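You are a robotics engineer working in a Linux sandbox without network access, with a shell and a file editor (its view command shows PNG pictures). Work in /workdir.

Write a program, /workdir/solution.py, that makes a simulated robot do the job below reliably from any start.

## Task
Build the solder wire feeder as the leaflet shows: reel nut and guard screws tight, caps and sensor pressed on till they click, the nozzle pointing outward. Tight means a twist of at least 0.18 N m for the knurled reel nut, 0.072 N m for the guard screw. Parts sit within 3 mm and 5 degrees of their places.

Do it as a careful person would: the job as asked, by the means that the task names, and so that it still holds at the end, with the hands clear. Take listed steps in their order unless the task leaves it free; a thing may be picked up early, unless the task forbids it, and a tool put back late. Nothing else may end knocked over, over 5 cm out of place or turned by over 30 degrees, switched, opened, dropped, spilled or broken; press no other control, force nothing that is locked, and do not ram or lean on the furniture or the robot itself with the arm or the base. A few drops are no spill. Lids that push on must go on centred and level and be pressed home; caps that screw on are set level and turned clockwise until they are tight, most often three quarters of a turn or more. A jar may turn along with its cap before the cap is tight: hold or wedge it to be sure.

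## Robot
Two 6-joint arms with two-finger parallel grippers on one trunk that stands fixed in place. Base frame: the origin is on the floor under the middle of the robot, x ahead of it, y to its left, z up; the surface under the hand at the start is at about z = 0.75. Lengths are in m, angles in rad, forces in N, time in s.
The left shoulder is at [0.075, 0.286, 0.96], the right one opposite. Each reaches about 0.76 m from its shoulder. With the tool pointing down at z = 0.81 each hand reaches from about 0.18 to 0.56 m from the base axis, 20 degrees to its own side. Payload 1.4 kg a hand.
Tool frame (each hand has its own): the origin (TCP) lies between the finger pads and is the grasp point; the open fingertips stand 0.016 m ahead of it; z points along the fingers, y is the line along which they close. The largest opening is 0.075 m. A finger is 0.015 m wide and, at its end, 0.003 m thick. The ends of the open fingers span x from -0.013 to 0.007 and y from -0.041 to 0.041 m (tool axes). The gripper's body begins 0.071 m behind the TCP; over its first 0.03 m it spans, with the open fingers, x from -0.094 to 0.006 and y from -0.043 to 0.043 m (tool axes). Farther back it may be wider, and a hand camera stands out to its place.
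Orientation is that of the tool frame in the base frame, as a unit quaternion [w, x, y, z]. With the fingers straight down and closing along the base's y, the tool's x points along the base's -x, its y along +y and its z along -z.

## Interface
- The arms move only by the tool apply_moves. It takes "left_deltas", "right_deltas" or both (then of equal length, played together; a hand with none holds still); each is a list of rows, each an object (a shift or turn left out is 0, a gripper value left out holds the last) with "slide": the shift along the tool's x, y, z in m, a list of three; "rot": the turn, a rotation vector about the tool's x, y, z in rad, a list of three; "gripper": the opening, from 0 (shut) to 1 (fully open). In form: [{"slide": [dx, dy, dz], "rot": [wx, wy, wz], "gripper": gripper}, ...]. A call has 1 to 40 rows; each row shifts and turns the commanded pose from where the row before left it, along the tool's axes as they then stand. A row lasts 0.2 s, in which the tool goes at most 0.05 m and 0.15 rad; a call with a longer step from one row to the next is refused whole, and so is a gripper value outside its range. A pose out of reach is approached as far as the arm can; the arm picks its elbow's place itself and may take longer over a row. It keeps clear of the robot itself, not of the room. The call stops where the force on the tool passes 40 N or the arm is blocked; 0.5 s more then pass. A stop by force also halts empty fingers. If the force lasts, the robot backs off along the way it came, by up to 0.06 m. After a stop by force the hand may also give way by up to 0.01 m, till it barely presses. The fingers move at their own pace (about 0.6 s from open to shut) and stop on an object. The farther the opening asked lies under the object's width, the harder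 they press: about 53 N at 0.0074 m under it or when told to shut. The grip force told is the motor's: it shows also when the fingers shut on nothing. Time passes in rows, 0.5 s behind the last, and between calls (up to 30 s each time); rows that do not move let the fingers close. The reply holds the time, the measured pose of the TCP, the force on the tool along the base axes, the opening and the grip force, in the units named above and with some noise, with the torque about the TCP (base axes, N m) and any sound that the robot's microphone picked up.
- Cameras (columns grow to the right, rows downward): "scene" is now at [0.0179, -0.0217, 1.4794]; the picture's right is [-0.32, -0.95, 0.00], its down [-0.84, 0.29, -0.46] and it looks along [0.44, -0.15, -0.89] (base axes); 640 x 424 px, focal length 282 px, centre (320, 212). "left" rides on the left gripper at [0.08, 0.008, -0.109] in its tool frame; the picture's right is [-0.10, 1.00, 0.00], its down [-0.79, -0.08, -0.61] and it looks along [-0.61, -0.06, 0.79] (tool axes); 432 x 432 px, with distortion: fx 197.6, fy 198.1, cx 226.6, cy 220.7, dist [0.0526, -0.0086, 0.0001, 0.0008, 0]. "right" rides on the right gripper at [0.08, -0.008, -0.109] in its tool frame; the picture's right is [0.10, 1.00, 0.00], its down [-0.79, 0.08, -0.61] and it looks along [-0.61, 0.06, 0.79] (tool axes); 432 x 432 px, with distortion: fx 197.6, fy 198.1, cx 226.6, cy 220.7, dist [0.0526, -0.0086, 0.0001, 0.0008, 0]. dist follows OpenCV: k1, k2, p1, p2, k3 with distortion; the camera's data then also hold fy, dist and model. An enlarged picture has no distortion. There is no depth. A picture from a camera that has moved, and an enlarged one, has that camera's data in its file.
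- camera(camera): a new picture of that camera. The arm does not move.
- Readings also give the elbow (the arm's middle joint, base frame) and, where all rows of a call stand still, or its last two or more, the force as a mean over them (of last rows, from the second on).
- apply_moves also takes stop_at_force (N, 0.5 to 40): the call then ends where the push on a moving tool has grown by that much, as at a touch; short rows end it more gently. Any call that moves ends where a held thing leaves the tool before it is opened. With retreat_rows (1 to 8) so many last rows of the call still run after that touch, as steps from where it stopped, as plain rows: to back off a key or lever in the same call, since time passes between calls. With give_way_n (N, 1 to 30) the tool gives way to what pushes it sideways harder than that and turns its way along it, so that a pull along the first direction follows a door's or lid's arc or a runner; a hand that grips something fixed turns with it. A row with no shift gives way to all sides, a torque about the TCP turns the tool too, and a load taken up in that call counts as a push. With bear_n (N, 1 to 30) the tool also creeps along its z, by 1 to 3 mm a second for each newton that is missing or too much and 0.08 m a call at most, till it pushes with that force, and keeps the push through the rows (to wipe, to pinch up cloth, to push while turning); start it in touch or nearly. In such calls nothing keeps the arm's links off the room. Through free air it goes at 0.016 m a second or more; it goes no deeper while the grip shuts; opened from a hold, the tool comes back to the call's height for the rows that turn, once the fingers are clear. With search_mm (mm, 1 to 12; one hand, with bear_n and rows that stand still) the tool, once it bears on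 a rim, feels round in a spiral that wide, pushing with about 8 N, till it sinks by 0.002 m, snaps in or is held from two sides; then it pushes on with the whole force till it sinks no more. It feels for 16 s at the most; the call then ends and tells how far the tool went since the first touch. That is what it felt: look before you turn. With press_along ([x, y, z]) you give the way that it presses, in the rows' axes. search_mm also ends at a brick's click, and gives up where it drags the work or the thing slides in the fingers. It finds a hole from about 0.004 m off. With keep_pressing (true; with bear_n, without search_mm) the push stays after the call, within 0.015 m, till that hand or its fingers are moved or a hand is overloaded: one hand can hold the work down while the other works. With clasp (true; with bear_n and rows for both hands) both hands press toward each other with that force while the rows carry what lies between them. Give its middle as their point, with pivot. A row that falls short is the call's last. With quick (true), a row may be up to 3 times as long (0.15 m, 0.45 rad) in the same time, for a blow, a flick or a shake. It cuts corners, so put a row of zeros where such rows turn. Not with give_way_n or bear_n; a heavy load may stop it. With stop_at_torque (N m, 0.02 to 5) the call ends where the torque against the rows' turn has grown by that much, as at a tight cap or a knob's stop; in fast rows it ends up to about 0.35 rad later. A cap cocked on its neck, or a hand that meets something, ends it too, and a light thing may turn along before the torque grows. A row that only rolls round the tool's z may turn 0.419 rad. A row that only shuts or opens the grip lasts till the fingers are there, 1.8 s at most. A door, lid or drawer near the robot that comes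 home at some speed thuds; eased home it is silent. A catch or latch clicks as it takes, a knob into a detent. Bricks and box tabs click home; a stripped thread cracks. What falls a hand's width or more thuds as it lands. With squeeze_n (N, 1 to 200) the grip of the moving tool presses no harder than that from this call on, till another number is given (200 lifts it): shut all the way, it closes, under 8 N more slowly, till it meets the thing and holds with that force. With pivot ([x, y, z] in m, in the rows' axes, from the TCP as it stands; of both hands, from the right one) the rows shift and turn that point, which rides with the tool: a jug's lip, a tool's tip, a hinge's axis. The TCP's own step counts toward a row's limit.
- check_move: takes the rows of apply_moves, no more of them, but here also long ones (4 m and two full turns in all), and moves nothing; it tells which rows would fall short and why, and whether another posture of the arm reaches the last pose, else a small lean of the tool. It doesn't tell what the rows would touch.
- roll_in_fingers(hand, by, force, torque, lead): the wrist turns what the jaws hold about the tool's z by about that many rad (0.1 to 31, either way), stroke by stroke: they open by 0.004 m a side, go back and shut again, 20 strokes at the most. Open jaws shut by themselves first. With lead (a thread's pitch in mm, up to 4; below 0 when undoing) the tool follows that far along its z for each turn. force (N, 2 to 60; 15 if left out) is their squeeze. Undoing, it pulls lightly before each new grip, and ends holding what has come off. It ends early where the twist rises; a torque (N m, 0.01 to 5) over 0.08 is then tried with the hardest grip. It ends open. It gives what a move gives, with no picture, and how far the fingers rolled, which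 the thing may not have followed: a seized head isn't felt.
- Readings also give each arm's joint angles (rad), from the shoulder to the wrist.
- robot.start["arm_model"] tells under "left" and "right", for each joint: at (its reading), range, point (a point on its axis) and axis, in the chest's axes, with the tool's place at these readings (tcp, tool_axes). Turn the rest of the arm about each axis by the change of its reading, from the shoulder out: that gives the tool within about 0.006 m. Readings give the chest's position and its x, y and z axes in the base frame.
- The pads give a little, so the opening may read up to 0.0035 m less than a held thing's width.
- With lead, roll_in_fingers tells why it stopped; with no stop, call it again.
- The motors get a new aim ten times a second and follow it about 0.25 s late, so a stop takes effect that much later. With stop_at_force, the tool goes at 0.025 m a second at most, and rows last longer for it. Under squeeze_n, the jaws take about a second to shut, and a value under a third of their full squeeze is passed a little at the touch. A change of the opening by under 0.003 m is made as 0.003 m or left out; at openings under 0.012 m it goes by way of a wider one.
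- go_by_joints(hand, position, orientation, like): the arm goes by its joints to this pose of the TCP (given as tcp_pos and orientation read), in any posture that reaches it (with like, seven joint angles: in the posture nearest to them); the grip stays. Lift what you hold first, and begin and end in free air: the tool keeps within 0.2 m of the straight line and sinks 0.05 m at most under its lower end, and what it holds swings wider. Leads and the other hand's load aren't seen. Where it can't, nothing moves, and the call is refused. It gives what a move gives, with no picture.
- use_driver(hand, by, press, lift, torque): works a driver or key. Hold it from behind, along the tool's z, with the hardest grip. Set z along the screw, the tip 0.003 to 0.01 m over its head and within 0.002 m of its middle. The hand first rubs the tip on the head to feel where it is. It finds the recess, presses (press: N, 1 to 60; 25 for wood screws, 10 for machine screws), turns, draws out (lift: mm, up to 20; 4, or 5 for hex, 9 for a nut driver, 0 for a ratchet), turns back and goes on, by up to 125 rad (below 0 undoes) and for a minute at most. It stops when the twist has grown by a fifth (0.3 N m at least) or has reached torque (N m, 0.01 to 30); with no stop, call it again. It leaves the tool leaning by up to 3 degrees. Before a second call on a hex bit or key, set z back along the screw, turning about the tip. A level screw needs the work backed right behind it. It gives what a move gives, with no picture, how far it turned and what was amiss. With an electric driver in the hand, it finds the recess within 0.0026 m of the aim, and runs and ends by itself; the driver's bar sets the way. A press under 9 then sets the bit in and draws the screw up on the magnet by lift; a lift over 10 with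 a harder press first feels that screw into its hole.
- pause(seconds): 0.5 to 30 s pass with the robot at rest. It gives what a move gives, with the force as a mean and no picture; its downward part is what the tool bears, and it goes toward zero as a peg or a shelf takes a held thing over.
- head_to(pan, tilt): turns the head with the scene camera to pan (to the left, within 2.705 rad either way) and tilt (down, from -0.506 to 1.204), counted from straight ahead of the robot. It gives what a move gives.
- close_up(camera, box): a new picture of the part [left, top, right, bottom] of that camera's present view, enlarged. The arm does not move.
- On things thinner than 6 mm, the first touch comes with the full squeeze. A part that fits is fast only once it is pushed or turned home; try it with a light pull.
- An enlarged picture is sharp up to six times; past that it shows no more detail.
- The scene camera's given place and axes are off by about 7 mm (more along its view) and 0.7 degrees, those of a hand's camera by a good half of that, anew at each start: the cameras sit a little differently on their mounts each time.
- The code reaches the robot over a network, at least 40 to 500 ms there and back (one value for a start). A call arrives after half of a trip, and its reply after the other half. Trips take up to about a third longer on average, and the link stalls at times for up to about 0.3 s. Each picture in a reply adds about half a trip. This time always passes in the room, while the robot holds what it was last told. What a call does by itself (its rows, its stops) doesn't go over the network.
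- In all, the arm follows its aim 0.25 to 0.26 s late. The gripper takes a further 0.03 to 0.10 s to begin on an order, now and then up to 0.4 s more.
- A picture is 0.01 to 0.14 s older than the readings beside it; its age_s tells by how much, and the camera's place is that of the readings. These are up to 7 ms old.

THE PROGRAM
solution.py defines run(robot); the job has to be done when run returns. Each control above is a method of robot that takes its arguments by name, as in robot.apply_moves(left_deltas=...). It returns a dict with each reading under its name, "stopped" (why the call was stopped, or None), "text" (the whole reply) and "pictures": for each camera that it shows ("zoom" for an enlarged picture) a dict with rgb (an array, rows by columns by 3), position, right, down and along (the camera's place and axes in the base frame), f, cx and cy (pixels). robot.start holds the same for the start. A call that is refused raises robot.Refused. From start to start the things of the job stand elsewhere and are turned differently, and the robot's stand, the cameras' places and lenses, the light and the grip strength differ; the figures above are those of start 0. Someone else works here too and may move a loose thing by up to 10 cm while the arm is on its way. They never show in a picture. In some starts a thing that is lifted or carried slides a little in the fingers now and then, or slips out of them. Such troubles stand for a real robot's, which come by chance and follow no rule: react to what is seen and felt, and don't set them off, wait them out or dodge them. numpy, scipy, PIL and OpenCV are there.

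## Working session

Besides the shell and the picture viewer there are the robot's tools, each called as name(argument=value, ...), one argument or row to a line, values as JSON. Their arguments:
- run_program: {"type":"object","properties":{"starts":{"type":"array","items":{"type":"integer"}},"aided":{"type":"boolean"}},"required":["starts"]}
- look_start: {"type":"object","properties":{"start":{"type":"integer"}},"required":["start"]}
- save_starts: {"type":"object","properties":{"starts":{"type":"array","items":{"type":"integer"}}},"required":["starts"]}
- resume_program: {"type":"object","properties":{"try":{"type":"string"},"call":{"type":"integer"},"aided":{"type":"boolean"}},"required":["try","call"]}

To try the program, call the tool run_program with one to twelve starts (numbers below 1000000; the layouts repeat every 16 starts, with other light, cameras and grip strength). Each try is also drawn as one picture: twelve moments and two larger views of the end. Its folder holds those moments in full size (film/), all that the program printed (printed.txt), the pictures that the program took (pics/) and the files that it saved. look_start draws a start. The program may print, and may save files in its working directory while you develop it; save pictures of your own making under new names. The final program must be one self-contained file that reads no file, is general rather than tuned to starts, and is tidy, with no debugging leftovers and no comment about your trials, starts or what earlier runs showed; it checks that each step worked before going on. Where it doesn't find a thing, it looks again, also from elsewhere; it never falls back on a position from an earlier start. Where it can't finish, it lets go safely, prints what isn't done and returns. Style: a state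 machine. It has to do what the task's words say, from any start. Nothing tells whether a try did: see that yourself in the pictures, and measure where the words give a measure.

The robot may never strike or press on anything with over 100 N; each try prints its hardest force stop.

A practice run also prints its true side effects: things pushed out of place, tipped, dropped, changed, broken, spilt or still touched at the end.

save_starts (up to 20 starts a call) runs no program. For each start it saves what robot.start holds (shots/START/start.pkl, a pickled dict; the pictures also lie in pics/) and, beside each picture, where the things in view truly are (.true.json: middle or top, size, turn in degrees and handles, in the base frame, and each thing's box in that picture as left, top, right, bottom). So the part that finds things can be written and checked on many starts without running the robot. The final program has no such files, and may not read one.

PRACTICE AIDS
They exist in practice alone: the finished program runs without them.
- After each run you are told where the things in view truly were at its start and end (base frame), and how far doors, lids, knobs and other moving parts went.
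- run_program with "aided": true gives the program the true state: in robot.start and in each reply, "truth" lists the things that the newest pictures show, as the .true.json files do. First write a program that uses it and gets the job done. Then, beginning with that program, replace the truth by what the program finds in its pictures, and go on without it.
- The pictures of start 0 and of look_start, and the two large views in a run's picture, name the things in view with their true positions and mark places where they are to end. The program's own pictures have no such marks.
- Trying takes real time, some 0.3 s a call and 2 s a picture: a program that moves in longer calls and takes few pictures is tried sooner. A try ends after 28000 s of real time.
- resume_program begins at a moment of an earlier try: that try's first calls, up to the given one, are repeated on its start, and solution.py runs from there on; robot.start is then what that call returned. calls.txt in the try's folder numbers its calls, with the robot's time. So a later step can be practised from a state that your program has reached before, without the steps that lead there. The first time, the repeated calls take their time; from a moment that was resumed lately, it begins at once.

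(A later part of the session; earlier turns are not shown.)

View /workdir/tmp/a.png

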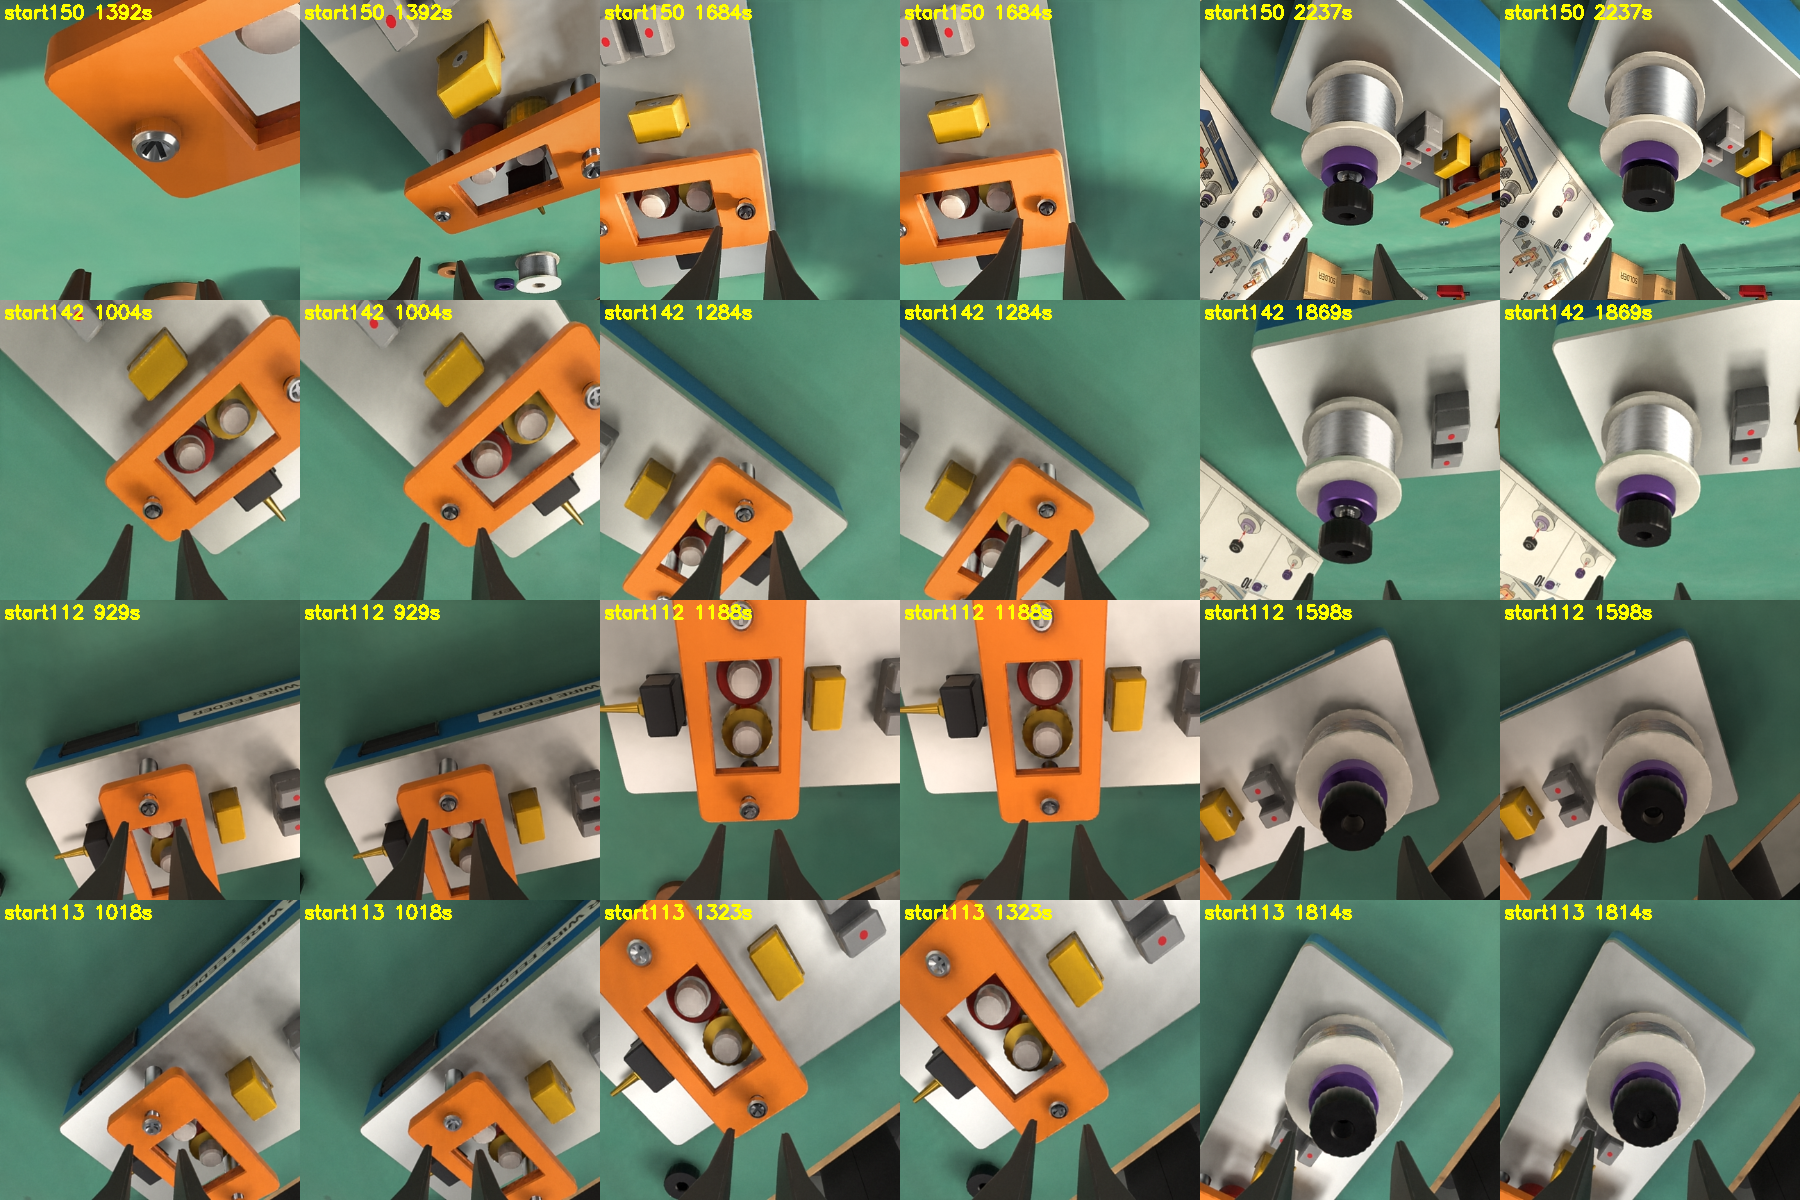

